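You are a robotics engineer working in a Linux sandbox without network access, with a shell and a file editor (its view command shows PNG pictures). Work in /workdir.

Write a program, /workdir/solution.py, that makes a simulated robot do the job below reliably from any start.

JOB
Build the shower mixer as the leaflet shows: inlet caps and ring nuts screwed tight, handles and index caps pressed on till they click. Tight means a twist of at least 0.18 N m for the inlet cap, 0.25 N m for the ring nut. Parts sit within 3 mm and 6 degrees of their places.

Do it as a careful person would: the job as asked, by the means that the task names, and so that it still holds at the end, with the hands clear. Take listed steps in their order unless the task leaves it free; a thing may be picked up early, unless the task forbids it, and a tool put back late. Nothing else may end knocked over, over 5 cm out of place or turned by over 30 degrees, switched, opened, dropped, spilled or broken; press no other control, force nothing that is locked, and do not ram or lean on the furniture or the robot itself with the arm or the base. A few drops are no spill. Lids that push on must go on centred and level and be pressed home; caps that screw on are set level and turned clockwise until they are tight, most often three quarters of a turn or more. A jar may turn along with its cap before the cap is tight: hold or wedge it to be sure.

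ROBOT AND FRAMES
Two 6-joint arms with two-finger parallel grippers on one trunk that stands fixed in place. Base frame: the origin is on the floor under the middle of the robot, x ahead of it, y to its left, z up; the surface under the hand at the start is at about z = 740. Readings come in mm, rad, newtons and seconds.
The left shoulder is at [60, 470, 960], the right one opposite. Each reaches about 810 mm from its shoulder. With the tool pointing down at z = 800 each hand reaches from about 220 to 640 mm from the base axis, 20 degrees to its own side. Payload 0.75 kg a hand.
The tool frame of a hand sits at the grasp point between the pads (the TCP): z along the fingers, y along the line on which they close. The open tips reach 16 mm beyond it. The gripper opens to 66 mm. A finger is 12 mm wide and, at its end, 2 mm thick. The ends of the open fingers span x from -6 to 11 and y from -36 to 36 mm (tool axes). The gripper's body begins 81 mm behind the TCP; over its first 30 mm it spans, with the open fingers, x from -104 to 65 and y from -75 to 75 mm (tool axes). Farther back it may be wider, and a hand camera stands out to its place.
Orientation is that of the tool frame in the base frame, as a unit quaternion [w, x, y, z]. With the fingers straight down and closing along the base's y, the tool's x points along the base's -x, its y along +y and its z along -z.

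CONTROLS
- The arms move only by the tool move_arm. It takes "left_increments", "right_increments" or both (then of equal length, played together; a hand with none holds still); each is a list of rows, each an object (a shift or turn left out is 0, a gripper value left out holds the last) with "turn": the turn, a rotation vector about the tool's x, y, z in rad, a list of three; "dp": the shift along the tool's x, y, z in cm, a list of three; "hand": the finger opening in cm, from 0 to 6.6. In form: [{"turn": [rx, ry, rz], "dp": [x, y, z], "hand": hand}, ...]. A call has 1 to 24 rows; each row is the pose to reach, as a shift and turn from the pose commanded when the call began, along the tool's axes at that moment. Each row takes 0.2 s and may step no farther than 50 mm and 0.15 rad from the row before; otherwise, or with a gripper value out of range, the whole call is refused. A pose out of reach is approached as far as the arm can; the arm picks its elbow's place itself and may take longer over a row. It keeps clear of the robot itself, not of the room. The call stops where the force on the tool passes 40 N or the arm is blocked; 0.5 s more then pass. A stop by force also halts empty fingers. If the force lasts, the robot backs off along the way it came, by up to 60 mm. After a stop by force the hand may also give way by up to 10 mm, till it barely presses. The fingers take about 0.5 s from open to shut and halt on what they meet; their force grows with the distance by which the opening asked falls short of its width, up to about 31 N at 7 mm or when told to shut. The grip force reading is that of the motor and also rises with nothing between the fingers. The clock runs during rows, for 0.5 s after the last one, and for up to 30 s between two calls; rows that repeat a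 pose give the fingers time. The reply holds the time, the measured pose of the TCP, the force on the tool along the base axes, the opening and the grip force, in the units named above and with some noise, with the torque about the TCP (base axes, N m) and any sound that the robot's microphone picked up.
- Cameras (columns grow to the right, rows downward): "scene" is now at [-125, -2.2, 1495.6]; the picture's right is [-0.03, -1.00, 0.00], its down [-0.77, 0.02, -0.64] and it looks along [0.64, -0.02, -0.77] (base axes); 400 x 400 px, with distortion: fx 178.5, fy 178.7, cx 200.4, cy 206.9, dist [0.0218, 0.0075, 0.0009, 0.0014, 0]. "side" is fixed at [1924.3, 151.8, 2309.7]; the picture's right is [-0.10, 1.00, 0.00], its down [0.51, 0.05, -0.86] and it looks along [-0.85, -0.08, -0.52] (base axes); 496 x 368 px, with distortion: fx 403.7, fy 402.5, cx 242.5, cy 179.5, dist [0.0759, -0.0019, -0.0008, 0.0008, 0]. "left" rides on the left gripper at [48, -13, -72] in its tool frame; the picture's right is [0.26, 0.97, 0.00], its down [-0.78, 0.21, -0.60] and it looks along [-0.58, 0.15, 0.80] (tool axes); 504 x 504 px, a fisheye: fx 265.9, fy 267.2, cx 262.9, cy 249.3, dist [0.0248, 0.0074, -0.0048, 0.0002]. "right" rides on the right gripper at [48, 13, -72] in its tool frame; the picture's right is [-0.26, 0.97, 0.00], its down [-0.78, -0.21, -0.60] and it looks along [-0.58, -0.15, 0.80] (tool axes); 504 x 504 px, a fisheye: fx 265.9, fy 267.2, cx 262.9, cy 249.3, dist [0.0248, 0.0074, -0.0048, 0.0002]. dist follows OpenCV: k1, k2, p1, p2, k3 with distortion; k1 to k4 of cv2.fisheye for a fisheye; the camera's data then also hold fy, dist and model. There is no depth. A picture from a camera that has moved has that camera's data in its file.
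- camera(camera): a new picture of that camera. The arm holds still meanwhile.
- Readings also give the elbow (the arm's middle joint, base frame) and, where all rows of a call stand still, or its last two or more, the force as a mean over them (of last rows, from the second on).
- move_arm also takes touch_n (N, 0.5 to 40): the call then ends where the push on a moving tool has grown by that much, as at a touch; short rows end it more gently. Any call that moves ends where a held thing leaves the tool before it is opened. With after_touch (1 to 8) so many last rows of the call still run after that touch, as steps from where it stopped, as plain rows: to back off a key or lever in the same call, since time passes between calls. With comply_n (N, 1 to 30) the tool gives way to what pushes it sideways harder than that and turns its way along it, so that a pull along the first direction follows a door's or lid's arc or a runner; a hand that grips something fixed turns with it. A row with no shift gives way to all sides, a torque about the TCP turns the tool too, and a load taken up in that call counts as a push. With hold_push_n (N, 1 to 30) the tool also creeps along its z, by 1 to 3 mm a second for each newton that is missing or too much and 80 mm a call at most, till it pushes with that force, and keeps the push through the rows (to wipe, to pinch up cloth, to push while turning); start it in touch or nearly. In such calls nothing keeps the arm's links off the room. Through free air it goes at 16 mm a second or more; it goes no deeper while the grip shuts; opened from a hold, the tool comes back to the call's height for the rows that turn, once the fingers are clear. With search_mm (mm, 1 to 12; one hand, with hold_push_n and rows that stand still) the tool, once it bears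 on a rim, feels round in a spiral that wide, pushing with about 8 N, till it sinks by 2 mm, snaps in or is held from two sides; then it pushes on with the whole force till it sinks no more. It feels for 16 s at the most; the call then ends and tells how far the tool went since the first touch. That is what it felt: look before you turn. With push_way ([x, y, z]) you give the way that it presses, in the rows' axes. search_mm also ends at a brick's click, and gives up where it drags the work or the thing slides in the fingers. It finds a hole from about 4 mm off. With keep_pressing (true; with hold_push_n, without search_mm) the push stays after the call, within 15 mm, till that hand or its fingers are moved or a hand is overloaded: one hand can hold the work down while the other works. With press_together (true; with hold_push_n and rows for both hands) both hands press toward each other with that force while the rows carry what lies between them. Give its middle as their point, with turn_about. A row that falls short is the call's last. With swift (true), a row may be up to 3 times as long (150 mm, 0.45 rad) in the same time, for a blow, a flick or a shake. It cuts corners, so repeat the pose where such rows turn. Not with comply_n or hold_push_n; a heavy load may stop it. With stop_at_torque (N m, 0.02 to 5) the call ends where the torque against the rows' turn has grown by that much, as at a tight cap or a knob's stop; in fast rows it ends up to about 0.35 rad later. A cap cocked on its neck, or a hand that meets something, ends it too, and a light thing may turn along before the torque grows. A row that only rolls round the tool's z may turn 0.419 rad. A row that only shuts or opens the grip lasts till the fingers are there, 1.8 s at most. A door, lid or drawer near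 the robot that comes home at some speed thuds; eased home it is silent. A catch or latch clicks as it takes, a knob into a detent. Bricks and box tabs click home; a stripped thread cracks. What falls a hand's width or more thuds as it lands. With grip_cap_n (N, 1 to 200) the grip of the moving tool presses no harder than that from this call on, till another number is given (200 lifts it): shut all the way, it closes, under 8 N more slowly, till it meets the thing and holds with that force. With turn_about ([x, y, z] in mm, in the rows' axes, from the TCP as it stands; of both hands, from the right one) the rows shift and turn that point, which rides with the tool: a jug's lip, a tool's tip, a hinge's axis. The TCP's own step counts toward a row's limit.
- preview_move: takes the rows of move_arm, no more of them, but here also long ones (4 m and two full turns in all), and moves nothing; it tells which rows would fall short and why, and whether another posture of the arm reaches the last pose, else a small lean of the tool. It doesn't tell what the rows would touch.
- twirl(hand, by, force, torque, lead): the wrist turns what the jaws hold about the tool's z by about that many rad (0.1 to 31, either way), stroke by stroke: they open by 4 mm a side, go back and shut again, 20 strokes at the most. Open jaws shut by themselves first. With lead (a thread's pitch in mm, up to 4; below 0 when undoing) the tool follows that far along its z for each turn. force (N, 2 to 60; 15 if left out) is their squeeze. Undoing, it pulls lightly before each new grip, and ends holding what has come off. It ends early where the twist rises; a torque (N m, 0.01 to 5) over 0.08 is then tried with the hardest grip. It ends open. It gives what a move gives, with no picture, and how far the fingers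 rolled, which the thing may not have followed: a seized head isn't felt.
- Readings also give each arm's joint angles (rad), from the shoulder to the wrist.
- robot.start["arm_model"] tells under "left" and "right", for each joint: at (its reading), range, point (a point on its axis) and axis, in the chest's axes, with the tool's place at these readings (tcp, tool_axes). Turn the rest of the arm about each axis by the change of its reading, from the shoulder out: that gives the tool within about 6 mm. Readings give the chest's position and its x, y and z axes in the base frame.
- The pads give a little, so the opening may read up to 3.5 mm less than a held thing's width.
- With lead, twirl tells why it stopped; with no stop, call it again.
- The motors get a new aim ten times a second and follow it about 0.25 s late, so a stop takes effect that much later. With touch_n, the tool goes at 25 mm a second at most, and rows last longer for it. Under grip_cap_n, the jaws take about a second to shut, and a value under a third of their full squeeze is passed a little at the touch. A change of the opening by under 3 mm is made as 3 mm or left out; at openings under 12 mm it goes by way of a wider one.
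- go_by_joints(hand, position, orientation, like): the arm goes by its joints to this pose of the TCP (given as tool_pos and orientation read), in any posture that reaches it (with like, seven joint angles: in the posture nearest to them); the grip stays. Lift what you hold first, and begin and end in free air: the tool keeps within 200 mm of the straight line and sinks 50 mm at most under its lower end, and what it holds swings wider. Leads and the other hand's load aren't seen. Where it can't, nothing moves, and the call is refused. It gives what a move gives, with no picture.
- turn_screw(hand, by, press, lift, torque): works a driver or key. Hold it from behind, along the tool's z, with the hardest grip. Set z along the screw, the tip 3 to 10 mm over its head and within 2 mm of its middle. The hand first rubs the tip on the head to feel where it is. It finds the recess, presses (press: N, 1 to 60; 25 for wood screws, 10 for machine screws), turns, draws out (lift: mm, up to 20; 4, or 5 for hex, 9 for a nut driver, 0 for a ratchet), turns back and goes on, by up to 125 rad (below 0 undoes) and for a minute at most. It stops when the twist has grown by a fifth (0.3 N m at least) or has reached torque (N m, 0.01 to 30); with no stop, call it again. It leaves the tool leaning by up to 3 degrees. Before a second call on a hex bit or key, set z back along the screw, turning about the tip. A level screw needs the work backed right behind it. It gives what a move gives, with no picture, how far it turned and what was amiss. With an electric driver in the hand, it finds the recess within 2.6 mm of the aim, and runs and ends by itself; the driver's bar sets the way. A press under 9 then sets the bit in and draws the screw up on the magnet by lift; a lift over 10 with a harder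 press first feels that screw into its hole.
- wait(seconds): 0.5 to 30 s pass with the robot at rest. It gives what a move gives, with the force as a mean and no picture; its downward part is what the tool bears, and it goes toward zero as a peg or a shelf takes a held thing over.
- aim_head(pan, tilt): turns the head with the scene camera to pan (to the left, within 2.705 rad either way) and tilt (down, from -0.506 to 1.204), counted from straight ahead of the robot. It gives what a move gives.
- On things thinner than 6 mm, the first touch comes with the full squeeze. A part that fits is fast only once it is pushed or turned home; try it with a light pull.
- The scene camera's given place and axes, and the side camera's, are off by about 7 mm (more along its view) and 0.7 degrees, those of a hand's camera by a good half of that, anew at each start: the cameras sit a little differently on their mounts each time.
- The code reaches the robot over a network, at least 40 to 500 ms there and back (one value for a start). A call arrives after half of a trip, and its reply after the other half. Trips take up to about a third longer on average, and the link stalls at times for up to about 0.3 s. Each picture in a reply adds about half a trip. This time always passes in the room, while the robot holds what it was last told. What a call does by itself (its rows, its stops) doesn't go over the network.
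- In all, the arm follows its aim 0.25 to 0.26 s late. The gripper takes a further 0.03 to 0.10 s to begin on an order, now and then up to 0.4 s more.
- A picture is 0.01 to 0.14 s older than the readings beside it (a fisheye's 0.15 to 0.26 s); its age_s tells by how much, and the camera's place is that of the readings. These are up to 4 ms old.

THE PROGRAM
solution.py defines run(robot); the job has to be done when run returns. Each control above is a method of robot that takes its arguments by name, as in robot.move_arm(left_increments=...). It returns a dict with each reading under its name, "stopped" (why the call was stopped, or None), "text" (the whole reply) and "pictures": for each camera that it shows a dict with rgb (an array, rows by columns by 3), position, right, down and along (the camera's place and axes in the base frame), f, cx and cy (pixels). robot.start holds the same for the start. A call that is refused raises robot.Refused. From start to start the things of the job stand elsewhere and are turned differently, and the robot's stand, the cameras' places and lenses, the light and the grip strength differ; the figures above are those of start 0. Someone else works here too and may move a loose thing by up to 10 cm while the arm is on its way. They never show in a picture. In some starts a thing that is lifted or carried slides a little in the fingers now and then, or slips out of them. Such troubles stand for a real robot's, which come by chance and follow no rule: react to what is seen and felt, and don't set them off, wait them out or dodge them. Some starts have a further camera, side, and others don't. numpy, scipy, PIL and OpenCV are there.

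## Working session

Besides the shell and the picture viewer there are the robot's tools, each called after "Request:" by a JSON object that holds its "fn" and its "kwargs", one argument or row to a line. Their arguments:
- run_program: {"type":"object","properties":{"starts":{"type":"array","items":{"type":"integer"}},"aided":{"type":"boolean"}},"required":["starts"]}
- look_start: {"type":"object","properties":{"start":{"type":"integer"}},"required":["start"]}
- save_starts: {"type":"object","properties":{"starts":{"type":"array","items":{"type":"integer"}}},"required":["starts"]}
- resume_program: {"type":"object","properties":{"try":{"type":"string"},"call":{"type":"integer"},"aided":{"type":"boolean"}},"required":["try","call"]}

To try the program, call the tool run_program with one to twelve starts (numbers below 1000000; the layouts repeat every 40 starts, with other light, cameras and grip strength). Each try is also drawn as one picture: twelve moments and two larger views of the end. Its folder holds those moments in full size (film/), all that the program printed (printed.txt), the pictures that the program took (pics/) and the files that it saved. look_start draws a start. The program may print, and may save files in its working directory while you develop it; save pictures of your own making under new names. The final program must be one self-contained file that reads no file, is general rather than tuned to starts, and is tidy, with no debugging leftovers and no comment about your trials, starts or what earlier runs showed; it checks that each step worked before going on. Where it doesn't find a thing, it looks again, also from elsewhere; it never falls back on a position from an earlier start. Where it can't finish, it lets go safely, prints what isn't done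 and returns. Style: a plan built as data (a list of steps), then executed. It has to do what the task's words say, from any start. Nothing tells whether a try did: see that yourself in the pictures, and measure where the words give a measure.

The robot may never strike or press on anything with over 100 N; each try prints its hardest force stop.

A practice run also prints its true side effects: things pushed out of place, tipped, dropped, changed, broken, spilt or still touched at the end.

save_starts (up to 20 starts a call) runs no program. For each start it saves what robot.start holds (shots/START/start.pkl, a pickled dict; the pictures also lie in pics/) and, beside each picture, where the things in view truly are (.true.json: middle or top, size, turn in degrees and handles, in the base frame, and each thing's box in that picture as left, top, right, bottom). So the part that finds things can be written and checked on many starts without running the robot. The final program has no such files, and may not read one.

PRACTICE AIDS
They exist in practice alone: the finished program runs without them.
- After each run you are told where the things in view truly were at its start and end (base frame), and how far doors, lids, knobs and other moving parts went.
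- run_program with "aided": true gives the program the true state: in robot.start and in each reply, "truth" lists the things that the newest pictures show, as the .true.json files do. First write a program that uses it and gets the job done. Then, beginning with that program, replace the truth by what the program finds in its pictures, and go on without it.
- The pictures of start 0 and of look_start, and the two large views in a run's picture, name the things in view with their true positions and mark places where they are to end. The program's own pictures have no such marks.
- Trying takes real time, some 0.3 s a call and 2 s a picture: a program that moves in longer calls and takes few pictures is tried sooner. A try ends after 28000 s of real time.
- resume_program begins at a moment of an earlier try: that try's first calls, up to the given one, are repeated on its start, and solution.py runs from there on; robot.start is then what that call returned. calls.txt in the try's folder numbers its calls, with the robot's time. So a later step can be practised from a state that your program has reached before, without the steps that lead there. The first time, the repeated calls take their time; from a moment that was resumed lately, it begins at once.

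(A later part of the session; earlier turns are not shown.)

```bash
cd /workdir; cat src/g_job.py
```

```text
# ---------------------------------------------------------------- the job

WORK_SPOT = np.array([303.0, 8.0, TABLE])
SPARE_SPOTS = {"left": np.array([320.0, 240.0, TABLE]), "right": np.array([315.0, -215.0, TABLE])}
LOOKOUTS = [(540, 300, 0.1), (690, 290, 0.4), (600, 450, 0.2), (570, 120, 0.2), (360, 270, 0), (350, 50, 0)]
TRAVEL = TABLE + 125
Seat = namedtuple("Seat", "evidence height")


def direction(heading):
    return np.array([math.cos(heading), math.sin(heading), 0.0])


def carrying(held, foot, heading, lean=(0, 0, 0)):
    """The tool's pose that holds a part with its foot at a point, upright but for a lean."""
    R = rot(EZ * heading) @ DOWN
    R = rot(lean) @ turn_between(R @ held[:3, 2], EZ) @ R
    return pose(R, foot - R @ held[:3, 3])


def heading_for(held, heading, yaw):
    """The tool's heading nearest to this one at which a held part's x axis lies along a yaw."""
    return heading + wrap(2 * (yaw - yaw_of(carrying(held, np.zeros(3), heading) @ held))) / 2


class Job:
    """What is known of the mixer and its parts, and the skills that build it.

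    Each arm keeps its own idea of where the body stands, as its own camera shows it."""

    def __init__(self, robot):
        self.arms = {side: Arm(robot, side) for side in ("left", "right")}
        self.body = {}
        self.built = []
        self.parts = {side: [] for side in self.arms}
        self.surveyed = set()
        self.load = None
        self.delivered = False

    @property
    def assembly(self):
        shape = BODY
        for step in self.built:
            shape = shape.joined(KINDS[step.part].shape, np.array([*step.at, JOINS[step.part].home]))
        return shape

    @property
    def top(self):
        return max([TOWER_TOP] + [JOINS[step.part].home + KINDS[step.part].height for step in self.built])

    # getting about

    def hanging(self, arm):
        """How far the fingertips, or what they hold, reach below the tool's point."""
        return 18.0 if self.load is None else max(18.0, -(arm.tool[:3, :3] @ self.load[1][:3, 3])[2] + 5)

    def rise(self, arm, height=TRAVEL, step=25.0):
        """Straight up till everything in the hand is above a height."""
        up = height + self.hanging(arm) - arm.tool[2, 3]
        if up > 4:
            arm.go(moved(arm.tool, EZ * min(up, 12)), moved(arm.tool, EZ * up), step=step)
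        arm.resync()

    def travel(self, arm, goal, hand=None):
        """Up, across and down to a pose; near goals are approached directly."""
        if norm((goal - arm.tool)[:2, 3]) < 25:
            return arm.go(goal, hand=hand)
        level = TRAVEL + self.hanging(arm)
        arm.go(*(moved(T, EZ * (level - T[2, 3])) for T in (arm.tool, goal) if T[2, 3] < level), goal, hand=hand, step=35)

    def park(self, arm):
        self.travel(arm, pose(DOWN, (300, arm.way * 340, 960)), OPEN)

    def take_turn(self, side):
        """The arm of this side, with the other one out of its way."""
        for arm in self.arms.values():
            arm.resync()
            if arm.side != side and norm(arm.tool[:3, 3] - (300, arm.way * 340, 960)) > 40:
                self.park(arm)
        return self.arms[side]

    # the body

    def find_body(self, arm):
        """Look for the bare body from one place after another."""
        for x, y, heading in ((380, 110, -0.6), (470, 130, -0.5), (400, 30, -0.9), (310, 90, -0.9), (430, 220, -0.2)):
            self.travel(arm, pose(rot(EZ * arm.way * heading) @ DOWN, (x, arm.way * y, 930)), OPEN)
            view = arm.look()
            fit = search_body(view) if arm.white is not None or arm.find_fingers(view) else None
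            if fit:
                return upright(view.pose @ fit.pose)
        raise Trouble("the mixer body is nowhere to be seen")

    def calibrate(self, arm, body):
        """Look at the bare body from several sides to learn how far the arm's readings are off."""
        arm.forget_body(body)
        good = 0
        for swing, back, lean in [(0, 130, 0), (1.1, 120, 0), (0.3, 100, 0.35), (-1.1, 120, 0.1), (-0.3, 90, 0)] * 3:
            p = np.r_[body[:2, 3], TABLE + 35]
            near = arm.stretch(arm.over(p, 0, back, math.inf)) < 590
            self.travel(arm, arm.over(p, swing * (1 if near else 0.6), back, 575, lean))
            view = arm.look()
            fit = search_body(view)
            if fit is None:
                body = self.find_body(arm)
                continue
            if arm.calibrate(view, fit) > 40:
                arm.forget_body(view.pose @ fit.pose)
            else:
                good += 1
            body = upright(view.pose @ fit.pose)
            if good == 5:
                log(arm.side, 'cal', fit.support, body[:3, 3], np.degrees(arm.state[:6]))  # DEV
                self.body[arm.side] = body
                return body
        raise Trouble(f"the {arm.side} hand's pictures of the body do not agree")

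    def drag_body(self, arm, body, x):
        """Pull the body toward the work spot by the wall of the tower at x; returns its new pose."""
        top = apply(body, (x, 0, TOWER_TOP))
        grasp, wall = arm.over(top, 0, 0, 570), 14.6 if x < 0 else 13.6
        wall = min((wall * way * grasp[:3, 1] for way in (-1, 1)),
                   key=lambda w: abs(np.cross(top + w - body[:3, 3], WORK_SPOT - body[:3, 3])[2]))
        inward = grasp[:3, 0] * [1, 1, 0] * 4.5 * math.hypot(*grasp[:2, 2])
        grasp = pose(grasp[:3, :3], top + wall - EZ * 9 - inward) @ pose(None, -TIPS)
        self.travel(arm, moved(grasp, EZ * 40), 22)
        view = arm.look()
        fit = search_body(view)
        shift = apply(view.pose @ fit.pose, (x, 0, TOWER_TOP)) - top if fit else np.full(3, math.inf)
        if norm(shift) < 15:
            grasp = moved(grasp, shift)
            arm.go(moved(grasp, EZ * 14))
            arm.settle(moved(grasp, EZ * 14), 1.2, 2, tries=8)
            arm.push(grasp, step=6)
            if between(arm.tool, grasp)[2] > -6:
                arm.shut()
                way = (WORK_SPOT - body[:3, 3]) * [1, 1, 0]
                if arm.gap < 12:
                    arm.push(*(moved(grasp, way * [k, k * k, 0] + unit(way) * 24) for k in (0.5, 1)), step=12)
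            arm.release(18)
            self.rise(arm, TABLE + 80, 8)
        self.travel(arm, arm.over(WORK_SPOT + EZ * 35, 0, 130, 575), OPEN)
        view = arm.look()
        fit = search_body(view)
        return upright(view.pose @ fit.pose) if fit else self.find_body(arm)

    def draw_near(self, step, attempt):
        """Bring the body to where both hands can work on it straight from above."""
        arm = self.take_turn("left")
        body = self.find_body(arm)
        if body[1, 3] < -10:
            arm = self.take_turn("right")
            body = self.find_body(arm)
        body = self.calibrate(arm, body)
        for _ in range(4):
            log('body at', body[:3, 3], truth_of('mixer body'))  # DEV
            if norm((WORK_SPOT - body[:3, 3])[:2]) < 24:
                break
            x = min((-TOWER_X, TOWER_X), key=lambda x: norm(apply(body, (x, 0, 0)) - arm.shoulder))
            body = self.drag_body(arm, body, x)
        if norm((WORK_SPOT - body[:3, 3])[:2]) > 40:
            raise Trouble("the mixer body does not come within reach")
        for side in sorted(self.arms, key=lambda side: side != arm.side):
            other = self.take_turn(side)
            self.calibrate(other, body if other is arm else self.find_body(other))

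    def track_body(self, arm, view):
        """Bring this arm's idea of the body's pose up to date; tells whether the picture shows it."""
        shape, body = self.assembly, self.body[arm.side]
        prior = loose([4, 4, 1], [0.004, 0.004, 0.04])
        fit = view.fit(shape, inv(view.pose) @ body, prior, (8, 6, 4, 3, 2, 1.2, 0.8, 0.8))
        log('      body fit', fit.support, fit.count, between(body, view.pose @ fit.pose)[[0, 1, 2, 5]] * [1, 1, 1, 57]); show('body', shape, fit)  # DEV
        if fit.support < 0.3:
            fit = max([fit] + refits(view, shape, body, [0.0], 0.2), key=lambda f: f.support)
            log('      body refit', fit.support, fit.count, between(body, view.pose @ fit.pose)[[0, 1, 2, 5]] * [1, 1, 1, 57])  # DEV
        if fit.support > 0.27:
            self.body[arm.side] = upright(view.pose @ fit.pose, (0, 0, 50))
        return fit.support > 0.27

    def regain_body(self, arm):
        """Look from farther off for a body that is no longer where it was."""
        body = self.body[arm.side]
        for swing in (0, 0.6, -0.6):
            self.travel(arm, arm.over(body[:3, 3] + EZ * 35, swing, 170, 575))
            view = arm.look()
            fit = max(refits(view, self.assembly, body, np.arange(-90, 91, 60.0), 0.6), key=lambda f: f.support, default=None)
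            if fit and fit.support > 0.33:
                self.body[arm.side] = upright(view.pose @ fit.pose)
                return
        raise Trouble("the mixer body is nowhere to be seen")

    # finding and taking parts

    def survey(self, arm):
        """Note the loose parts that the hand's camera shows."""
        view = arm.look()
        wanted = {step.part for step in PLAN[1:] if step not in self.built and KINDS[step.part].side == arm.side}
        seen = [s for s in spot_parts(view, sorted(wanted))
                if (np.abs(apply(inv(self.body[arm.side]), s.pose[:3, 3])[:2]) > (92, 70)).any()]
        log('      sees', *(f"{s.name} {s.score:.2f} {s.pose[:2, 3].round()}" for s in seen if s.score > 0.6))  # DEV
        self.parts[arm.side] = apart(seen + [s._replace(score=0.95 * s.score) for s in self.parts[arm.side]])
        return view, seen

    def look_out(self, arm, x, y, lean):
        self.travel(arm, arm.over(np.array([x, arm.way * y, TABLE]), 0, 170, 540, lean), OPEN)
        self.survey(arm)

    def examine(self, arm, sighting):
        """A close look at a sighted part: the picture and the part as it shows there, or None."""
        name, at = sighting.name, sighting.pose[:3, 3]
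        goal = arm.over(at + EZ * KINDS[name].height, 0, 80 if name == PLATE else 55, lean=0.15)
        self.travel(arm, moved(goal, EZ * max(0, TRAY + 90 - goal[2, 3])), OPEN)
        self.parts[arm.side] = [s for s in self.parts[arm.side] if norm(s.pose[:3, 3] - at) > 20]
        view, seen = self.survey(arm)
        for s in seen:
            if s.name == name and norm(s.pose[:3, 3] - at) < 30 and s.score * max(1, KINDS[name].rank) > 0.65:
                return view, s
        self.parts[arm.side] = [s for s in self.parts[arm.side] if s.name != name or norm(s.pose[:3, 3] - at) > 30]
        return None

    def locate(self, arm, name):
        """Find a part of this kind and hover over it: the picture and the sighting."""
        if arm.side not in self.surveyed:
            self.surveyed.add(arm.side)
            for spot in LOOKOUTS[:2]:
                self.look_out(arm, *spot)
        for spot in LOOKOUTS + [None]:
            for _ in range(2):
                likely = [s for s in self.parts[arm.side] if s.name == name and s.score * max(1, KINDS[name].rank) > 0.6]
                found = self.examine(arm, likely[0]) if likely else None
                if found:
                    return found
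            if spot:
                self.look_out(arm, *spot)
        raise Trouble(f"no {name} is to be seen")

    def plan_grasp(self, arm, name, part, attempt, by_web):
        """The tool's pose and opening for taking a part: clear of its neighbours, leaning where the reach asks."""
        kind = KINDS[name]
        point = part[:3, 3] + EZ * (kind.hold + 1.5 * by_web)
        if name == PLATE:
            swing = wrap(2 * (yaw_of(part) + by_web * math.pi / 2 - arm.bearing(point))) / 2
            return arm.over(point, swing, 0, 575 if by_web else math.inf) @ pose(None, -TIPS), 53 if by_web else OPEN
        gap = min(OPEN, max(kind.width + 15, 2 * kind.radius + 8))
        others = [s for s in self.parts[arm.side] if norm(s.pose[:3, 3] - part[:3, 3]) > 15 and s.score * KINDS[s.name].rank > 0.48]
        options = []
        for swing in np.arange(-1.2, 1.3, 0.2):
            T = arm.over(point, swing, 0, lean=0.12 if arm.side == "left" else 0.28) @ pose(None, -TIPS)
            T = moved(T, EZ * 4.7 * abs(T[2, 0]))
            if arm.joints_for(T) is not None:
                crowding = max(0, 7 - finger_clearance(T, gap, others))
                options.append((crowding + abs(swing - (0, 0.8, -0.8)[attempt % 3]) + 10 * (1 + T[2, 2]), T))
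        if not options:
            raise Trouble(f"the {name} is out of reach")
        return min(options, key=lambda pair: pair[0])[1], gap

    def grasp(self, arm, name, view, part, attempt=0, by_web=False):
        """Take the part that this picture shows near a pose, lift it and check that it is held."""
        kind = KINDS[name]
        prior = loose([4, 4, 2.5], [0.003, 0.003, 0.04 if name == PLATE else 0.001])
        fit = view.fit(kind.shape, inv(view.pose) @ part, prior, (2, 1.5, 1, 1))
        part = upright(view.pose @ fit.pose)
        log('   part fit', fit.support, part[:3, 3]); show(name, kind.shape, fit)  # DEV
        grasp, gap = self.plan_grasp(arm, name, part, attempt, by_web)
        above = EZ * (kind.height - kind.hold + 12)
        arm.go(moved(grasp, above + EZ * 12), moved(grasp, above), step=15, hand=gap)
        view = arm.look()
        prior = np.linalg.inv(np.linalg.inv(fit.info + prior) + np.linalg.inv(loose([1.5, 1.5, 0.5], 0.003)))
        fit = view.fit(kind.shape, inv(view.pose) @ part, prior, (5, 3, 2, 1.5, 1, 1))
        log('   part fit', fit.support, (view.pose @ fit.pose - part)[:3, 3], 'lean', math.acos(-grasp[2, 2]), 'swing', wrap(yaw_of(grasp) - math.pi - arm.bearing(grasp[:3, 3]))); show(name, kind.shape, fit)  # DEV
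        if fit.support < 0.3:
            raise Trouble(f"the {name} is no longer where it was")
        now = upright(view.pose @ fit.pose)
        self.close_on(arm, name, now, now @ inv(part) @ grasp, above, (36, 48) if by_web else None)

    def close_on(self, arm, name, part, grasp, above, gaps=None):
        """Come down from above a grasp pose, shut the fingers on a part and lift it."""
        least, most = gaps or KINDS[name].width + np.array([-3.5, 2])
        spin = 0.02 if name == PLATE else 0.08
        arm.settle(moved(grasp, above), 1.5 if name == PLATE else 2.5, 4, 0.03, spin, tries=6)
        arm.push(moved(grasp, EZ * 1.5), step=6)
        if between(arm.tool, grasp)[2] < -6:
            raise Trouble(f"the fingers do not get down beside the {name}")
        arm.settle(grasp, 1.2, 1.0, 0.025, spin, tries=10)
        held = inv(arm.tool) @ part
        held[1, 3] = 0
        arm.shut()
        self.parts[arm.side] = [s for s in self.parts[arm.side] if norm(s.pose[:3, 3] - part[:3, 3]) > 20]
        log('   gap', arm.gap)  # DEV
        if not least < arm.gap < most:
            raise Trouble(f"the fingers did not close on the {name}")
        self.load = name, held, arm.gap
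        self.rise(arm, step=20)
        self.check_hold(arm)

    def check_hold(self, arm):
        """A picture of the part in the hand, and whether it plainly shows how the part sits there now."""
        name, held, gap = self.load
        if arm.gap < gap - 8:
            self.load = None
            raise Trouble(f"the {name} has slipped out of the fingers")
        view = arm.look()
        fit = fit_held(view, arm.mount, name, held)
        log('      held fit', fit.support, fit.count, twist(inv(held) @ arm.mount @ fit.pose) * [1, 1, 1, 57, 57, 57], arm.gap); show(name, KINDS[name].shape, fit)  # DEV
        if fit.support > 0.33:
            self.load = name, arm.mount @ fit.pose, gap
        view.in_front = [(KINDS[name].shape, inv(arm.mount) @ self.load[1])]
        return view, fit.support > 0.33

    def set_down(self, arm):
        """Stand the part in the hand on a free spot of the table and let go of it."""
        name, held, gap = self.load
        spot = SPARE_SPOTS[arm.side]
        heading = heading_for(held, arm.bearing(spot), math.pi / 2) if name == PLATE else arm.bearing(spot)
        self.travel(arm, carrying(held, spot + EZ * 15, heading))
        self.lower(arm, lambda z: carrying(held, spot + EZ * z, heading), spot, 5, -1)
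        self.parts[arm.side].insert(0, Sighting(1.0, name, upright(arm.tool @ held)))
        self.delivered = False
        self.let_go(arm)

    def let_go(self, arm):
        name, held, gap = self.load
        self.load = None
        arm.release(gap + 14)
        self.rise(arm, (arm.tool @ held)[2, 3] + KINDS[name].height + 8, 8)

    def fetch(self, arm, name, attempt):
        """Take a part from wherever it stands. The plate is too far off to be held across its width
        at once: it is first brought near by the web between its holes."""
        view, sighting = self.locate(arm, name)
        if name == PLATE and norm(sighting.pose[:3, 3] - SPARE_SPOTS[arm.side]) > 60:
            self.grasp(arm, name, view, sighting.pose, by_web=True)
            self.set_down(arm)
            view, sighting = self.locate(arm, name)
        self.grasp(arm, name, view, sighting.pose, attempt)

    # putting parts on

    def lower(self, arm, at, origin, z, goal):
        """Let the held part down in stages, through the poses at(z), till it is at the goal or stays
        behind; heights count from origin. Returns the height that it got to."""
        while True:
            z = max(z - 6, goal - 6)
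            arm.push(at(z), turn=0.05)
            reached = (arm.tool @ self.load[1])[2, 3] - origin[2]
            log('      lower', z, (arm.tool @ self.load[1])[:3, 3] - origin, arm.force)  # DEV
            if reached < goal + 1 or reached > z + 6 or z <= goal - 6:
                return reached

    def aim_at(self, arm, step, z):
        """The point at a height over a step's place, and the heading of the tool that brings the part there."""
        body = self.body[arm.side]
        point = apply(body, (*step.at, z))
        heading = arm.bearing(point)
        return point, heading_for(self.load[1], heading, yaw_of(body)) if step.part == PLATE else heading

    def line_up(self, arm, step):
        """Bring the held part over its place. It is looked at against the bare table on the way, and
        then together with the body from two heights."""
        rim = JOINS[step.part].rim
        for aside in ((70, 125), (20, 160)):
            porch = self.body[arm.side][:3, 3] + (aside[0], arm.way * aside[1], TRAVEL - TABLE)
            self.travel(arm, carrying(self.load[1], porch, self.aim_at(arm, step, rim)[1]))
            if self.check_hold(arm)[1]:
                break
        else:
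            raise Trouble(f"the {step.part} does not sit in the fingers as it should")
        self.delivered = True
        for z in (max(rim + 16, self.top + 8), rim + 8):
            for _ in range(3):
                self.travel(arm, carrying(self.load[1], *self.aim_at(arm, step, z)))
                before = self.body[arm.side]
                if not self.track_body(arm, self.check_hold(arm)[0]):
                    self.regain_body(arm)
                elif norm(apply(before, (*step.at, 0)) - apply(self.body[arm.side], (*step.at, 0))) < 8:
                    break
            else:
                raise Trouble("the mixer body does not show clearly")

    def mate(self, arm, step, attempt):
        """Set the part on tilted, slide it till its low edge catches, right it and let it down.
        Tells whether it went on."""
        join, held = JOINS[step.part], self.load[1]
        rim, heading = self.aim_at(arm, step, join.rim)
        low = -direction(heading)
        if step.part == PLATE:
            low = np.cross(EZ, low)
            low *= np.sign(low @ (arm.shoulder - rim))
        axis = np.cross(EZ, low)
        aim, slide = rim + axis * (0, 0, 1, -1, 0)[attempt], join.slide * (1 + 0.15 * attempt)

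        def at(z, along=0.0, tilt=0.0):
            return carrying(held, aim + EZ * z + low * along, heading, axis * tilt)

        start = at(join.radius * join.tilt + 2.5, -slide, join.tilt)
        arm.go(moved(start, EZ * 3), start, step=3)
        arm.settle(start, 0.9, 1.5, 0.02, 0.008 if step.part == PLATE else 0.08, held[:3, 3])
        arm.push(at(-2.5, -slide, join.tilt), at(-6, slide, join.tilt), step=1.3)
        log('   mate', (arm.tool @ held)[:3, 3] - rim, arm.force)  # DEV
        arm.push(at(-8, np.sign(slide)), step=1.5, turn=0.025)
        depth, rest = (arm.tool @ held)[2, 3] - rim[2], join.rest - join.rim
        log('   mate', (arm.tool @ held)[:3, 3] - rim, arm.force)  # DEV
        if rest + 1 < depth < -1:
            depth = self.lower(arm, at, rim, -8, rest)
        if depth < max(rest + 1.5, rest / 2):
            return True
        peek(arm, step)  # DEV
        arm.push(at(10), step=4)
        return False

    def view_seat(self, arm, step, swing):
        """Look at a step's place from one side, and fit its part there at any height."""
        kind, join = KINDS[step.part], JOINS[step.part]
        for _ in range(2):
            point = apply(self.body[arm.side], (*step.at, max(self.top, join.rim + kind.height) + 10))
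            self.travel(arm, arm.over(point, swing, 16, 570 if swing else REACH, 0.15), OPEN)
            view = arm.look()
            view.in_front = [(kind.shape, inv(view.pose) @ self.body[arm.side] @ flat_pose(*step.at, join.rest))]
            if self.track_body(arm, view):
                break
            self.regain_body(arm)
        body = inv(view.pose) @ self.body[arm.side]
        view.in_front = [(self.assembly, body)] if step.part != PLATE else []
        prior = loose([0.5, 0.5, 3], [0.01, 0.01, 0.003])
        fits = [view.fit(kind.shape, body @ flat_pose(*step.at, z), prior, (3, 2, 1.2, 1))
                for z in np.arange(join.home, join.rim + 3, 3)]
        fit = max(fits, key=lambda f: f.support * math.sqrt(f.count))
        at = (inv(body) @ fit.pose)[:3, 3]
        evidence = fit.support + 0.3 * colour_gain(view, self.body[arm.side], self.assembly, step.part, at)
        log('   height', at[2], evidence, fit.count, [round(f.support, 2) for f in fits], relation(step)); show(step.part, kind.shape, fit)  # DEV
        return Seat(evidence, at[2])

    def inspect(self, arm, step, most):
        """How a step's part sits on its place, or None if it is not there. Unless it plainly sits no
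        higher than this, it is looked at from other sides too."""
        seats = []
        for swing in (0, 0.8, -0.8):
            seats.append(self.view_seat(arm, step, swing))
            if seats[-1].evidence > 0.45 and seats[-1].height <= most:
                return seats[-1]
        best = max(seats, key=lambda seat: seat.evidence)
        return best if best.evidence > 0.4 else None

    def confirm(self, arm, step, most):
        seat = self.inspect(arm, step, most)
        if seat is None:
            raise Trouble(f"the {step.part} does not sit on its place")
        if seat.height > most:
            raise Trouble(f"the {step.part} sits too high")

    def retake(self, arm, step, height):
        """Take a part that sits high or askew on its place back into the hand."""
        kind = KINDS[step.part]
        part = self.body[arm.side] @ flat_pose(*step.at, height)
        grasp, gap = self.plan_grasp(arm, step.part, part, 0, False)
        above = EZ * (kind.height - kind.hold + 16)
        self.travel(arm, moved(grasp, above), gap + 6)
        self.close_on(arm, step.part, part, grasp, above)

    def put_on(self, step, attempt):
        """Fetch a part and put it on its place, unless it is there already; returns its arm."""
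        arm, join = self.take_turn(KINDS[step.part].side), JOINS[step.part]
        if self.delivered:
            seat = self.inspect(arm, step, join.rest + 4)
            if seat and seat.height <= join.rest + 4:
                return arm
            self.delivered = False
            self.retake(arm, step, seat.height if seat else join.rest + 1)
        else:
            self.fetch(arm, step.part, attempt)
        arm.clicked = False
        for again in range(5):
            self.line_up(arm, step)
            if self.mate(arm, step, again):
                self.let_go(arm)
                self.confirm(arm, step, join.rest + 4)
                return arm
        raise Trouble(f"the {step.part} does not go on")

    def screw_on(self, step, attempt):
        """Put a part on its thread and turn it clockwise, stroke by stroke, till it stops. It is then
        pulled tight in further grips, in each of which the fingers slip round it."""
        arm, kind, join = self.put_on(step, attempt), KINDS[step.part], JOINS[step.part]
        wrench = Wrench(arm, step.part, apply(self.body[arm.side], (*step.at, join.home + 4.5)))
        wrench.come_down()
        twists, free = [], True
        for _ in range(16):
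            if free:
                free = wrench.stroke()
                continue
            twists.append(wrench.strain())
            peek(arm, step)  # DEV
            if twists[-1] < 0.17:
                twists, free = [], True
            elif len(twists) > (1 if max(twists) > join.twist + 0.1 else 3):
                break
        log('   twists', *twists)  # DEV
        self.rise(arm, TABLE + max(join.home + kind.height, self.top) + 10, 8)
        if max(twists, default=0) < join.twist + 0.03:
            raise Trouble(f"the {step.part} does not get tight")
        self.confirm(arm, step, join.home + 2.5)

    def press_on(self, step, attempt):
        """Put a part on and press it firmly with the shut fingertips till it has clicked."""
        arm, kind, join = self.put_on(step, attempt), KINDS[step.part], JOINS[step.part]
        touch = arm.over(apply(self.body[arm.side], (*step.at, join.rest + kind.height))) @ pose(None, -TIPS)
        arm.go(moved(touch, EZ * 12), hand=0)
        arm.go(moved(touch, EZ * 4), step=4)
        arm.settle(moved(touch, EZ * 4), 1.2, 2)
        drift = np.zeros(3)
        for depth in range(8, 50, 4):
            path = arm.route([moved(touch, drift - EZ * depth)], 8, 0.1)
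            pressed = path is not None and arm.follow(path[:1] + path[-1:])
            drift += 0.6 * between(arm.tool, touch)[:3] * [1, 1, 0]
            log('      press', depth, between(touch, arm.tool)[:3], arm.force, arm.clicked)  # DEV
            if not pressed or arm.force[2] > (24 if arm.clicked else 34):
                break
        arm.push(moved(touch, EZ * 15), step=8)
        arm.resync()
        if not arm.clicked:
            raise Trouble(f"the {step.part} does not click")
        self.confirm(arm, step, join.home + 2.5)

    def recover(self):
        """Free the hands after a mishap: stand down what is held, open and rise."""
        for arm in self.arms.values():
            if self.load and KINDS[self.load[0]].side == arm.side:
                if arm.gap > 5:
                    self.rise(arm)
                    self.set_down(arm)
                self.load = None
            if arm.tool[2, 3] < TRAVEL:
                arm.release(arm.gap + 14)
            self.rise(arm, step=12)


# ---------------------------------------------------------------- the plan

Step = namedtuple("Step", "skill part at")
NECKS, HOT, COLD = [(0, -NECK_Y), (0, NECK_Y)], (-TOWER_X, 0), (TOWER_X, 0)
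PLAN = [
    Step(Job.draw_near, "mixer body", None),
    *(Step(Job.put_on, "mesh strainer", at) for at in NECKS),
    *(Step(Job.screw_on, "inlet cap", at) for at in NECKS),
    Step(Job.put_on, "red cartridge", HOT),
    Step(Job.put_on, "blue cartridge", COLD),
    *(Step(Job.screw_on, "ring nut", at) for at in (HOT, COLD)),
    *(Step(Job.put_on, "chrome sleeve", at) for at in (HOT, COLD)),
    Step(Job.put_on, PLATE, (0, 0)),
    Step(Job.press_on, "red handle", HOT),
    Step(Job.press_on, "blue handle", COLD),
    Step(Job.press_on, "red index cap", HOT),
    Step(Job.press_on, "blue index cap", COLD),
]


def carry_out(job, step, mishaps):
    """Try a step a few times; tells whether it got done."""
    job.delivered = False
    for attempt in range(6):
        try:
            step.skill(job, step, attempt)
            return True
        except mishaps as trouble:
            print(f"{step.part}: {trouble}")
            log('TROUBLE', trouble, relation(step))  # DEV
        try:
            job.recover()
        except mishaps as trouble:
            print(f"while freeing the hands: {trouble}")
            log('TROUBLE in recover', trouble)  # DEV
    return False


def run(robot):
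    job, mishaps = Job(robot), (Trouble, robot.Refused)
    left = list(PLAN)
    job, left = dev_begin(job, left)  # DEV
    while left and carry_out(job, left[0], mishaps):
        step = left.pop(0)
        if step.at:
            job.built.append(step)
        dev_step(job, step, left)  # DEV
    for arm in job.arms.values():
        try:
            job.park(arm)
        except mishaps as trouble:
            print(f"while clearing the hands: {trouble}")
    print("Not done: " + ", ".join(step.part for step in left) if left else "The mixer is built.")
```

```bash
cd /workdir; cat src/f_search.py src/d_models.py
```

```text
# ---------------------------------------------------------------- finding things

def lookup(view, maps, uv, layers):
    """The maps' values at pixel places, each from its own layer, and which of them are in plain view."""
    h, w = view.blind.shape
    u, v = np.clip(uv[..., 0] + 0.5, 0, w - 1).astype(int), np.clip(uv[..., 1] + 0.5, 0, h - 1).astype(int)
    seen = view.clear(uv)
    return maps[v, u, layers] * seen, seen


def brass_pattern(view, T):
    """Points of the body that should look like brass from this camera (+1), and points that should not."""
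    eye = apply(inv(T), view.pose[:3, 3])
    grid = square_grid(np.arange(-100, 101, 8.0), np.arange(-96, 97, 8.0)) + EZ * 25
    depth, stuff = BODY.cast(eye, unit(grid - eye))
    brass = stuff == BRASS
    return np.where(brass[:, None], eye + unit(grid - eye) * depth[:, None], grid), np.where(brass, 1, -0.7) / brass.sum()


def match_brass(view, T, span, step, turns, lifts=(0,)):
    """The poses near T, best first, at which the body would cover the brass in the picture."""
    shifts = square_grid(*[np.arange(-span, span + 1, step)] * 2)
    found = []
    for turn in turns:
        for lift in lifts:
            guess = T @ flat_pose(0, 0, lift, turn)
            X, weight = brass_pattern(view, guess)
            uv = view.project(apply(inv(view.pose), apply(guess, X) + shifts[:, None]))
            value, seen = lookup(view, view.tints, uv, BRASS)
            score = value @ weight
            found.append((score.max(), moved(guess, shifts[score.argmax()])))
    return sorted(found, key=lambda pair: -pair[0])


def labels_agree(view, T):
    """Positive where the body's red and blue labels show in their places, negative where they are swapped."""
    spots = square_grid(np.linspace(38, 58, 6), np.linspace(-38, -30, 3)) + EZ * 6.2
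    total = 0.0
    for flip in (1, -1):
        for way, stuff in ((-1, RED), (1, BLUE)):
            uv = view.project(apply(T, spots * [way * flip, flip, 1]))
            total += flip * lookup(view, view.tints, uv, stuff)[0].mean()
    return total


def search_body(view):
    """A fit of the bare body anywhere on the table in this picture, or None."""
    xs, ys = np.arange(200, 760, 6.0), np.arange(-500, 500, 6.0)
    grid = square_grid(xs, ys) + EZ * (TABLE + 30)
    brass = lookup(view, view.tints, view.project(apply(inv(view.pose), grid)), BRASS)[0].reshape(len(xs), len(ys))
    mass = cv2.GaussianBlur(brass, (0, 0), 6).ravel()
    for _ in range(3):
        at = grid[mass.argmax()]
        if mass.max() < 0.2:
            break
        mass[norm(grid - at) < 110] = 0
        rough = match_brass(view, flat_pose(*at[:2], TABLE), 30, 6, np.arange(0, math.pi, 0.17))
        fits = []
        for _, T in rough[:2]:
            T = match_brass(view, T, 12, 3, (-0.08, 0, 0.08), (-14, 0, 14))[0][1]
            fits.append(view.fit(BODY, inv(view.pose) @ T, loose(15, 0.07), (5, 4, 3, 3, 2, 2, 1.2, 0.8, 0.8)))
            fits.append(view.fit(BODY, fits[-1].pose @ flat_pose(0, 0, 0, math.pi), loose(15, 0.07), (2, 1.2, 0.8, 0.8)))
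        fit = max(fits, key=lambda f: f.support + 0.2 * labels_agree(view, f.pose))
        if fit.support > 0.4 and fit.count > 200:
            return fit
    return None


def pattern(view, shape, T, most):
    """What a shape at a pose should look like: edge points with their directions and weights, and
    pairs of points across its edges with the stuff that should show at each."""
    eye = apply(inv(T), view.pose[:3, 3])
    X, out, weight, _, _, _ = shape.contour(eye)
    some = np.unique(np.linspace(0, len(X) - 1, most).astype(int))
    X, out, weight = X[some], out[some], weight[some]
    to_camera = inv(view.pose) @ T
    n = view.project(apply(to_camera, X + 0.1 * out)) - view.project(apply(to_camera, X))
    layer = np.rint(np.arctan2(n[:, 1], n[:, 0]) * 8 / math.pi).astype(int) % 8
    pairs = np.stack([np.vstack([X - 2 * out, X + 2 * out]), np.vstack([X + 2 * out, X - 2 * out])])
    return X, layer, weight, pairs, np.array([shape.cast(eye, unit(P - eye))[1] for P in pairs])


def scan(view, shape, T, shifts, most=90):
    """How well a shape matches the picture at these shifts from a pose."""
    X, layer, weight, pairs, stuff = pattern(view, shape, T, most)
    to_camera = inv(view.pose)
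    shifts = (shifts @ to_camera[:3, :3].T)[:, None].astype(np.float32)

    def at(points):
        return view.project(apply(to_camera @ T, points).astype(np.float32) + shifts)

    value, seen = lookup(view, view.edges, at(X), layer)
    score = value @ weight / np.maximum(seen @ weight, 0.6 * weight.sum())
    coloured, grey = np.isin(stuff[0], (BRASS, RED, BLUE)) & (stuff[0] != stuff[1]), stuff[0] == GREY
    if coloured.sum() > most / 10:
        uv, colour = at(pairs[0, coloured]), stuff[0, coloured]
        inside, seen = lookup(view, view.tints, uv, colour)
        inside = np.maximum(inside, lookup(view, view.tints, uv, GLARE)[0] * (colour == BRASS))
        outside, also = lookup(view, view.tints, at(pairs[1, coloured]), colour)
        both = seen & also
        score = (score + ((inside - outside) * both).sum(1) / np.maximum(both.sum(1), 0.6 * len(colour))) / 2
    elif grey.any():
        score = score * lookup(view, view.tints, at(pairs[0, grey]), GREY)[0].mean(1)
    return score


Sighting = namedtuple("Sighting", "score name pose")
TILE = square_grid(*[np.arange(-29, 30, 2.0)] * 2)


def sweep(view, shape, poses):
    """Where a shape matches best on the tiles round these poses, as (score, pose), best first."""
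    found = []
    for T in poses:
        shifts = TILE[np.argsort(-scan(view, shape, T, TILE, 24))[:60]]
        score = scan(view, shape, T, shifts)
        while score.max() > 0.3:
            best = shifts[score.argmax()]
            found.append((score.max(), moved(T, best)))
            score[norm(shifts - best) < 12] = 0
    return sorted(found, key=lambda pair: -pair[0])


def refits(view, shape, T, offsets, turn):
    """Fits of a shape that may have been shifted by these offsets and turned by up to an angle."""
    tiles = [moved(T, shift) @ flat_pose(0, 0, 0, yaw)
             for shift in square_grid(offsets, offsets) for yaw in np.arange(-turn, turn + 0.01, 0.04)]
    return [view.fit(shape, inv(view.pose) @ guess, loose([4, 4, 2], [0.004, 0.004, 0.04]), (5, 4, 3, 2, 1.2, 0.8, 0.8))
            for _, guess in sweep(view, shape, tiles)[:6]]


def pin_down(view, name, T, span=3):
    """The best match of a part within a small span of a pose."""
    shifts = square_grid(*[np.arange(-span, span + 1.0)] * 2)
    found = []
    for turn in np.arange(-3, 4) * 0.015 if name == PLATE else [0.0]:
        guess = T @ flat_pose(0, 0, 0, turn)
        score = scan(view, KINDS[name].shape, guess, shifts)
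        found.append(Sighting(score.max(), name, moved(guess, shifts[score.argmax()])))
    return max(found, key=lambda s: s.score)


def spot_parts(view, names):
    """The parts of these kinds that stand in a picture, each place explained by its best match only."""
    centres = square_grid(np.arange(230, 720, 60.0), np.arange(-630, 631, 60.0)) + EZ * (TRAY - 1)
    seen = apply(inv(view.pose), centres)
    tiles = [pose(None, c) for c in centres[(norm(seen) < 2 * (view.pose[2, 3] - TABLE)) & (unit(seen)[:, 2] > 0.5)]]
    found = []
    for name in names:
        shape = KINDS[name].shape
        if name != PLATE:
            found += [pin_down(view, name, T) for _, T in sweep(view, shape, tiles)[:8]]
            continue
        for _, T in sweep(view, PLATE_HOLE, tiles)[:6]:
            ways = [T @ flat_pose(0, 0, 0, yaw) @ flat_pose(TOWER_X, 0, 0) for yaw in np.arange(0, 6.28, 0.04)]
            found.append(pin_down(view, name, max(ways, key=lambda P: scan(view, shape, P, np.zeros((1, 3)))[0])))
    kept = []
    for s in apart([s for s in found if s.score > 0.45]):
        eye = view.pose[:3, 3]
        rays = unit(apply(s.pose, square_grid([-4, 4], [-4, 4]) + EZ * 15) - eye)
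        covered = any(KINDS[k.name].shape.cast(apply(inv(k.pose), eye), rays @ k.pose[:3, :3])[1].max() >= 0 for k in kept)
        if s.name != "mesh strainer" or not covered:
            kept.append(s)
    return kept


def footprint(sighting):
    """Discs that cover a part as seen from above, as rows of x, y and radius."""
    along = (-47, 0, 47) if sighting.name == PLATE else (0,)
    return np.array([(*apply(sighting.pose, (x, 0, 0))[:2], KINDS[sighting.name].radius) for x in along])


def apart(sightings):
    """The sightings, best first, without those that stand where a better one does."""
    kept = []
    for s in sorted(sightings, key=lambda s: -s.score * KINDS[s.name].rank):
        a = footprint(s)[:, None]
        if not any((norm(a[..., :2] - b[:, :2]) < a[..., 2] + b[:, 2] - 2).any() for b in map(footprint, kept)):
            kept.append(s)
    return kept


def fit_held(view, mount, name, held):
    """The pose in the hand of a part that was last known at held, and may have slid or swung since."""
    kind = KINDS[name]
    lever = np.eye(6)
    lever[0, 4], lever[1, 3] = kind.hold, -kind.hold
    prior = lever.T @ loose(1.5, [0.03, 0.03, 0.03 if name == PLATE else 0.001]) @ lever
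    tool, pivot = view.pose @ inv(mount), pose(None, apply(held, (0, 0, kind.hold + 3)))
    shifts = square_grid(np.arange(-6, 6.1, 0.75), np.arange(-6, 10.1, 0.75))[:, [0, 2, 1]]
    found = []
    for pitch in np.arange(-6, 7) * 0.06:
        guess = pivot @ pose(rot(EY * pitch)) @ inv(pivot) @ held
        score = scan(view, kind.shape, tool @ guess, shifts @ tool[:3, :3].T)
        found.append((score.max(), moved(guess, shifts[score.argmax()])))
    guesses = [guess for _, guess in sorted(found, key=lambda pair: -pair[0])[:3]]
    stayed = view.fit(kind.shape, inv(mount) @ held, prior, (4, 3, 2, 1.5, 1, 1))
    slid = max((view.fit(kind.shape, inv(mount) @ guess, prior, (2, 1.5, 1, 1)) for guess in guesses), key=lambda f: f.support)
    return slid if slid.support > max(0.42, 1.25 * stayed.support) else stayed


def colour_gain(view, T, without, name, at):
    """How much better the colours in a picture agree with a shape once a part stands on it at a place."""
    kind, eye = KINDS[name], apply(inv(T), view.pose[:3, 3])
    span = np.linspace(-1.6, 1.6, 40) * kind.radius
    rays = unit(square_grid(span, span) + at + EZ * kind.height / 2 - eye)
    uv = view.project(apply(inv(view.pose) @ T, eye + 100 * rays))
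    before, after = (np.where(np.isin(stuff, (BRASS, RED, BLUE)), stuff, GREY)
                     for _, stuff in (shape.cast(eye, rays) for shape in (without, without.joined(kind.shape, at))))
    differ = (before != after) & view.clear(uv)
    gain = lookup(view, view.tints, uv, after)[0] - lookup(view, view.tints, uv, before)[0]
    return float(gain[differ].sum() / max(differ.sum(), 10))


# ---------------------------------------------------------------- the things of the job

TABLE, TRAY = 740.0, 744.0
TOWER_X, TOWER_TOP, NECK_Y, NECK_TOP = 42.0, 58.0, 47.0, 40.15


def body_shape():
    """Origin under the middle of the base plate, x from the red tower to the blue one."""
    s = Shape()
    s.block((-87.5, -63.6, 0), (87.5, 63.6, 6.2), GREY, 0, 0.6, 0.6, 0)
    s.block((-66, -21.9, 3), (66, 21.9, 34.05), BRASS, 3, 0.7, 0, 0)
    s.block((-14.1, -60.7, 3), (14.1, 60.7, 29.8), BRASS, 3, 0.7, 0, 0)
    s.blocks.append((66, -8, 10, 82, 8, 26, BRASS))
    for way, stuff, bore in ((-1, RED, 12.9), (1, BLUE, 10.95)):
        s.patch(*sorted((way * 35.4, way * 61.25)), -40, -28.1, 6.2, stuff, 1.0)
        at = (way * TOWER_X, 0)
        s.rod(at, 24.35, 31, 37.15, BRASS, 0.4, top=0.7, sides=0, foot=0.5)
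        s.rod(at, 16.3, 37.15, TOWER_TOP, BRASS, 0.8, top=0.01, foot=0, seam=0.5)
        s.hole(at, bore, TOWER_TOP, 0.5, BRASS, 1.0)
        at = (0, way * NECK_Y)
        s.rod(at, 10.1, 29.8, NECK_TOP, BRASS, 0.8, top=0.01, foot=0, seam=0.3)
        s.hole(at, 7.0, NECK_TOP, 0.5, BRASS, 1.0)
        s.blocks.append((-10, min(way * 60, way * 77), 6, 10, max(way * 60, way * 77), 26, BRASS))
    return s


def turned(*rods, hole=None):
    """A round part, origin under its foot: rods as (radius, top, stuff, options) from the foot up."""
    s, z = Shape(), 0.0
    for radius, top, stuff, options in rods:
        s.rod((0, 0), radius, z, top, stuff, **options)
        z = top
    if hole:
        s.hole((0, 0), hole, z, 0.2, rods[-1][2], 1.0)
    return s


def cartridge_shape(radius, spindle, metal, colour):
    return turned((radius, 20, metal, dict(top=0.6)), (radius, 28.1, colour, dict(top=0, foot=0)),
                  (radius, 28.2, metal, dict(top=0.6, foot=0)), (6.95, 42.8, colour, dict(fillet=0.3, top=0.2)),
                  (spindle, 60.3, BRASS, dict(fillet=0.3, top=0.3, foot=0.7)))


def handle_shape(colour):
    return turned((20, 18.6, CHROME, dict(top=0, sides=0.3, foot=0.3)), (20, 25.4, colour, dict(fillet=1, top=0.1)),
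                  (8, 30.3, CHROME, dict(fillet=0.5, top=0.3, sides=0.3, foot=0.1)))


def plate_shape():
    s = Shape()
    s.block((-76, -29, 0), (76, 29, 10), CHROME, 0, 1.0, 1.0, 0.2)
    for way in (-1, 1):
        s.hole((way * TOWER_X, 0), 23.2, 10, 0, CHROME, 1.0)
    return s


def hole_shape():
    s = Shape()
    s.hole((0, 0), 23.2, 10, 0, CHROME, 1.0)
    return s


BODY, PLATE_HOLE = body_shape(), hole_shape()
STRAINER = turned((6.5, 22, GREY, dict(fillet=0.2, top=1)))
CAP = turned((13.8, 20.2, BRASS, dict(fillet=0.4, top=0.4)))
NUT = turned((19.2, 15.8, BRASS, dict(fillet=0.4, top=0.4)), hole=7.5)
SLEEVE = turned((25, 16, CHROME, dict(fillet=0.4, top=1, sides=0.3, foot=0.3)),
                (22.5, 36, CHROME, dict(fillet=0.4, top=1, sides=0.3, foot=0, seam=0.6)), hole=20.2)
PLATE = "cover plate"

# The fingers hold a part where it is width wide, with their tips at the height hold above its foot.
# rank weighs its match against that of other kinds at the same place.
Kind = namedtuple("Kind", "shape radius height width hold rank side")
KINDS = {
    "mesh strainer": Kind(STRAINER, 6.5, 22, 13, 14.5, 0.6, "left"),
    "inlet cap": Kind(CAP, 14, 20.2, 27.6, 7, 1, "left"),
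    "red cartridge": Kind(cartridge_shape(12.5, 4.8, BRASS, RED), 12.5, 60.3, 14, 34.5, 1.35, "left"),
    "blue cartridge": Kind(cartridge_shape(10.6, 3.8, GREY, BLUE), 10.6, 60.3, 14, 34.5, 1.35, "left"),
    "ring nut": Kind(NUT, 19.5, 15.8, 38.4, 5.5, 1.1, "left"),
    "chrome sleeve": Kind(SLEEVE, 25, 36, 45, 22, 1, "right"),
    PLATE: Kind(plate_shape(), 29, 10, 58, 3, 1.1, "right"),
    "red handle": Kind(handle_shape(RED), 20, 30.3, 40, 10, 1.1, "right"),
    "blue handle": Kind(handle_shape(BLUE), 20, 30.3, 40, 10, 1.1, "right"),
    "red index cap": Kind(turned((12, 10.6, RED, dict(fillet=1, top=0.2))), 12, 10.6, 24, 3.5, 1, "right"),
    "blue index cap": Kind(turned((12, 10.6, BLUE, dict(fillet=1, top=0.2))), 12, 10.6, 24, 3.5, 1, "right"),
}

# How a part goes on: the heights of its foot where it meets the rim, where it comes to rest and where
# it is home; the radius of the fit; the tilt with which it is set on and how far it then slides toward
# its low side (pegs) or away from it (sockets); the twist that makes it tight.
Join = namedtuple("Join", "rim rest home radius tilt slide twist", defaults=[0.0])
JOINS = {
    "mesh strainer": Join(NECK_TOP, 28, 28, 6.5, 0.14, 2.5),
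    "inlet cap": Join(NECK_TOP, 37, 33, 10, 0.12, -2.5, 0.18),
    "red cartridge": Join(TOWER_TOP, 30, 30, 12.5, 0.11, 2.5),
    "blue cartridge": Join(TOWER_TOP, 30, 30, 10.6, 0.11, 2.5),
    "ring nut": Join(TOWER_TOP, 51, 47, 16.5, 0.07, -1.5, 0.25),
    "chrome sleeve": Join(63, 36.5, 36.5, 20, 0.09, -2.5),
    PLATE: Join(72.5, 52.5, 52.5, 23, 0.08, -2.5),
    "red handle": Join(90.3, 74.5, 73.5, 4.5, 0.2, -2),
    "blue handle": Join(90.3, 74.5, 73.5, 4.5, 0.2, -2),
    "red index cap": Join(103.8, 100, 99, 8, 0.12, -2),
    "blue index cap": Join(103.8, 100, 99, 8, 0.12, -2),
}

# A finger, in tool axes with y counted outward from its tip: three straight edges that show
# against the table, each with its outward direction, and the corners of its three convex pieces.
FINGER_EDGES = [((6.4, 0, 16), (-0.2, 0, 16), (0, -1, 1)),
                ((-2.3, 0.2, 14), (-24.9, 6.43, -48), (-1, -1, 0)),
                ((8.5, 3.3, 13.7), (17.34, 22.0, -30), (1, 1, 0.5))]
FINGER_PIECES = [[(7.8, 0, 16), (-1.6, 0, 16), (8, 2.35, 16), (19, 5.7, -38.8), (19, 25.8, -38.8), (-27, 7.2, -54)],
                 [(x, y, z) for x, z in ((19, -38.8), (24.7, -44), (27.3, -48.7), (27, -53), (24.4, -56.5), (18, -60))
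                  for y in (7.3, 27.2)] + [(-25, 7.6, -57)],
                 [(x, y, z) for x in (18.5, -20) for y in (8, 27.2) for z in (-58, -80)]]


def finger_shape(gap, eye):
    s = Shape()
    for way in (-1, 1):
        for edge in FINGER_EDGES:
            a, b, out = np.array(edge) * [1, way, 1]
            a, b = a + EY * way * gap / 2, b + EY * way * gap / 2
            s.line(a, b, unit(eye - a), unit(out), 0, DARK, 1, 1, 3, 1.5)
    return s


def finger_mask(view, mount, gap):
    """The pixels of a hand's picture that its own fingers and palm cover."""
    mask = np.zeros(view.blind.shape, np.uint8)
    steps = np.linspace(0, 1, 9)[:, None]
    for way in (-1, 1):
        for piece in FINGER_PIECES:
            corners = apply(inv(mount), (np.array(piece) + EY * gap / 2) * [1, way, 1])
            for face in ConvexHull(corners).simplices:
                rim = np.vstack([corners[face[k - 1]] * (1 - steps) + corners[face[k]] * steps for k in range(3)])
                cv2.fillPoly(mask, [np.rint(view.project(rim)).astype(np.int32)], 1)
    mask[int(view.c[1] + 0.55 * view.f[1]):] = 1
    return cv2.dilate(mask, cv2.getStructuringElement(cv2.MORPH_ELLIPSE, (5, 5)))


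def finger_clearance(T, gap, sightings):
    """How near the fingers, opened to a gap at a pose, come to any of these parts."""
    tip, root = np.array(FINGER_PIECES[0]).reshape(2, 3, 3)
    points = np.vstack([np.linspace(a, b, 12) for a in tip for b in root] + FINGER_PIECES[1:]) + EY * gap / 2
    points = apply(T, np.vstack([points, points * [1, -1, 1]]))
    nearest = 50.0
    for s in sightings:
        low = points[points[:, 2] < s.pose[2, 3] + KINDS[s.name].height + 6]
        for *centre, radius in footprint(s):
            nearest = (norm(low[:, :2] - centre) - radius).min(initial=nearest)
    return nearest
```

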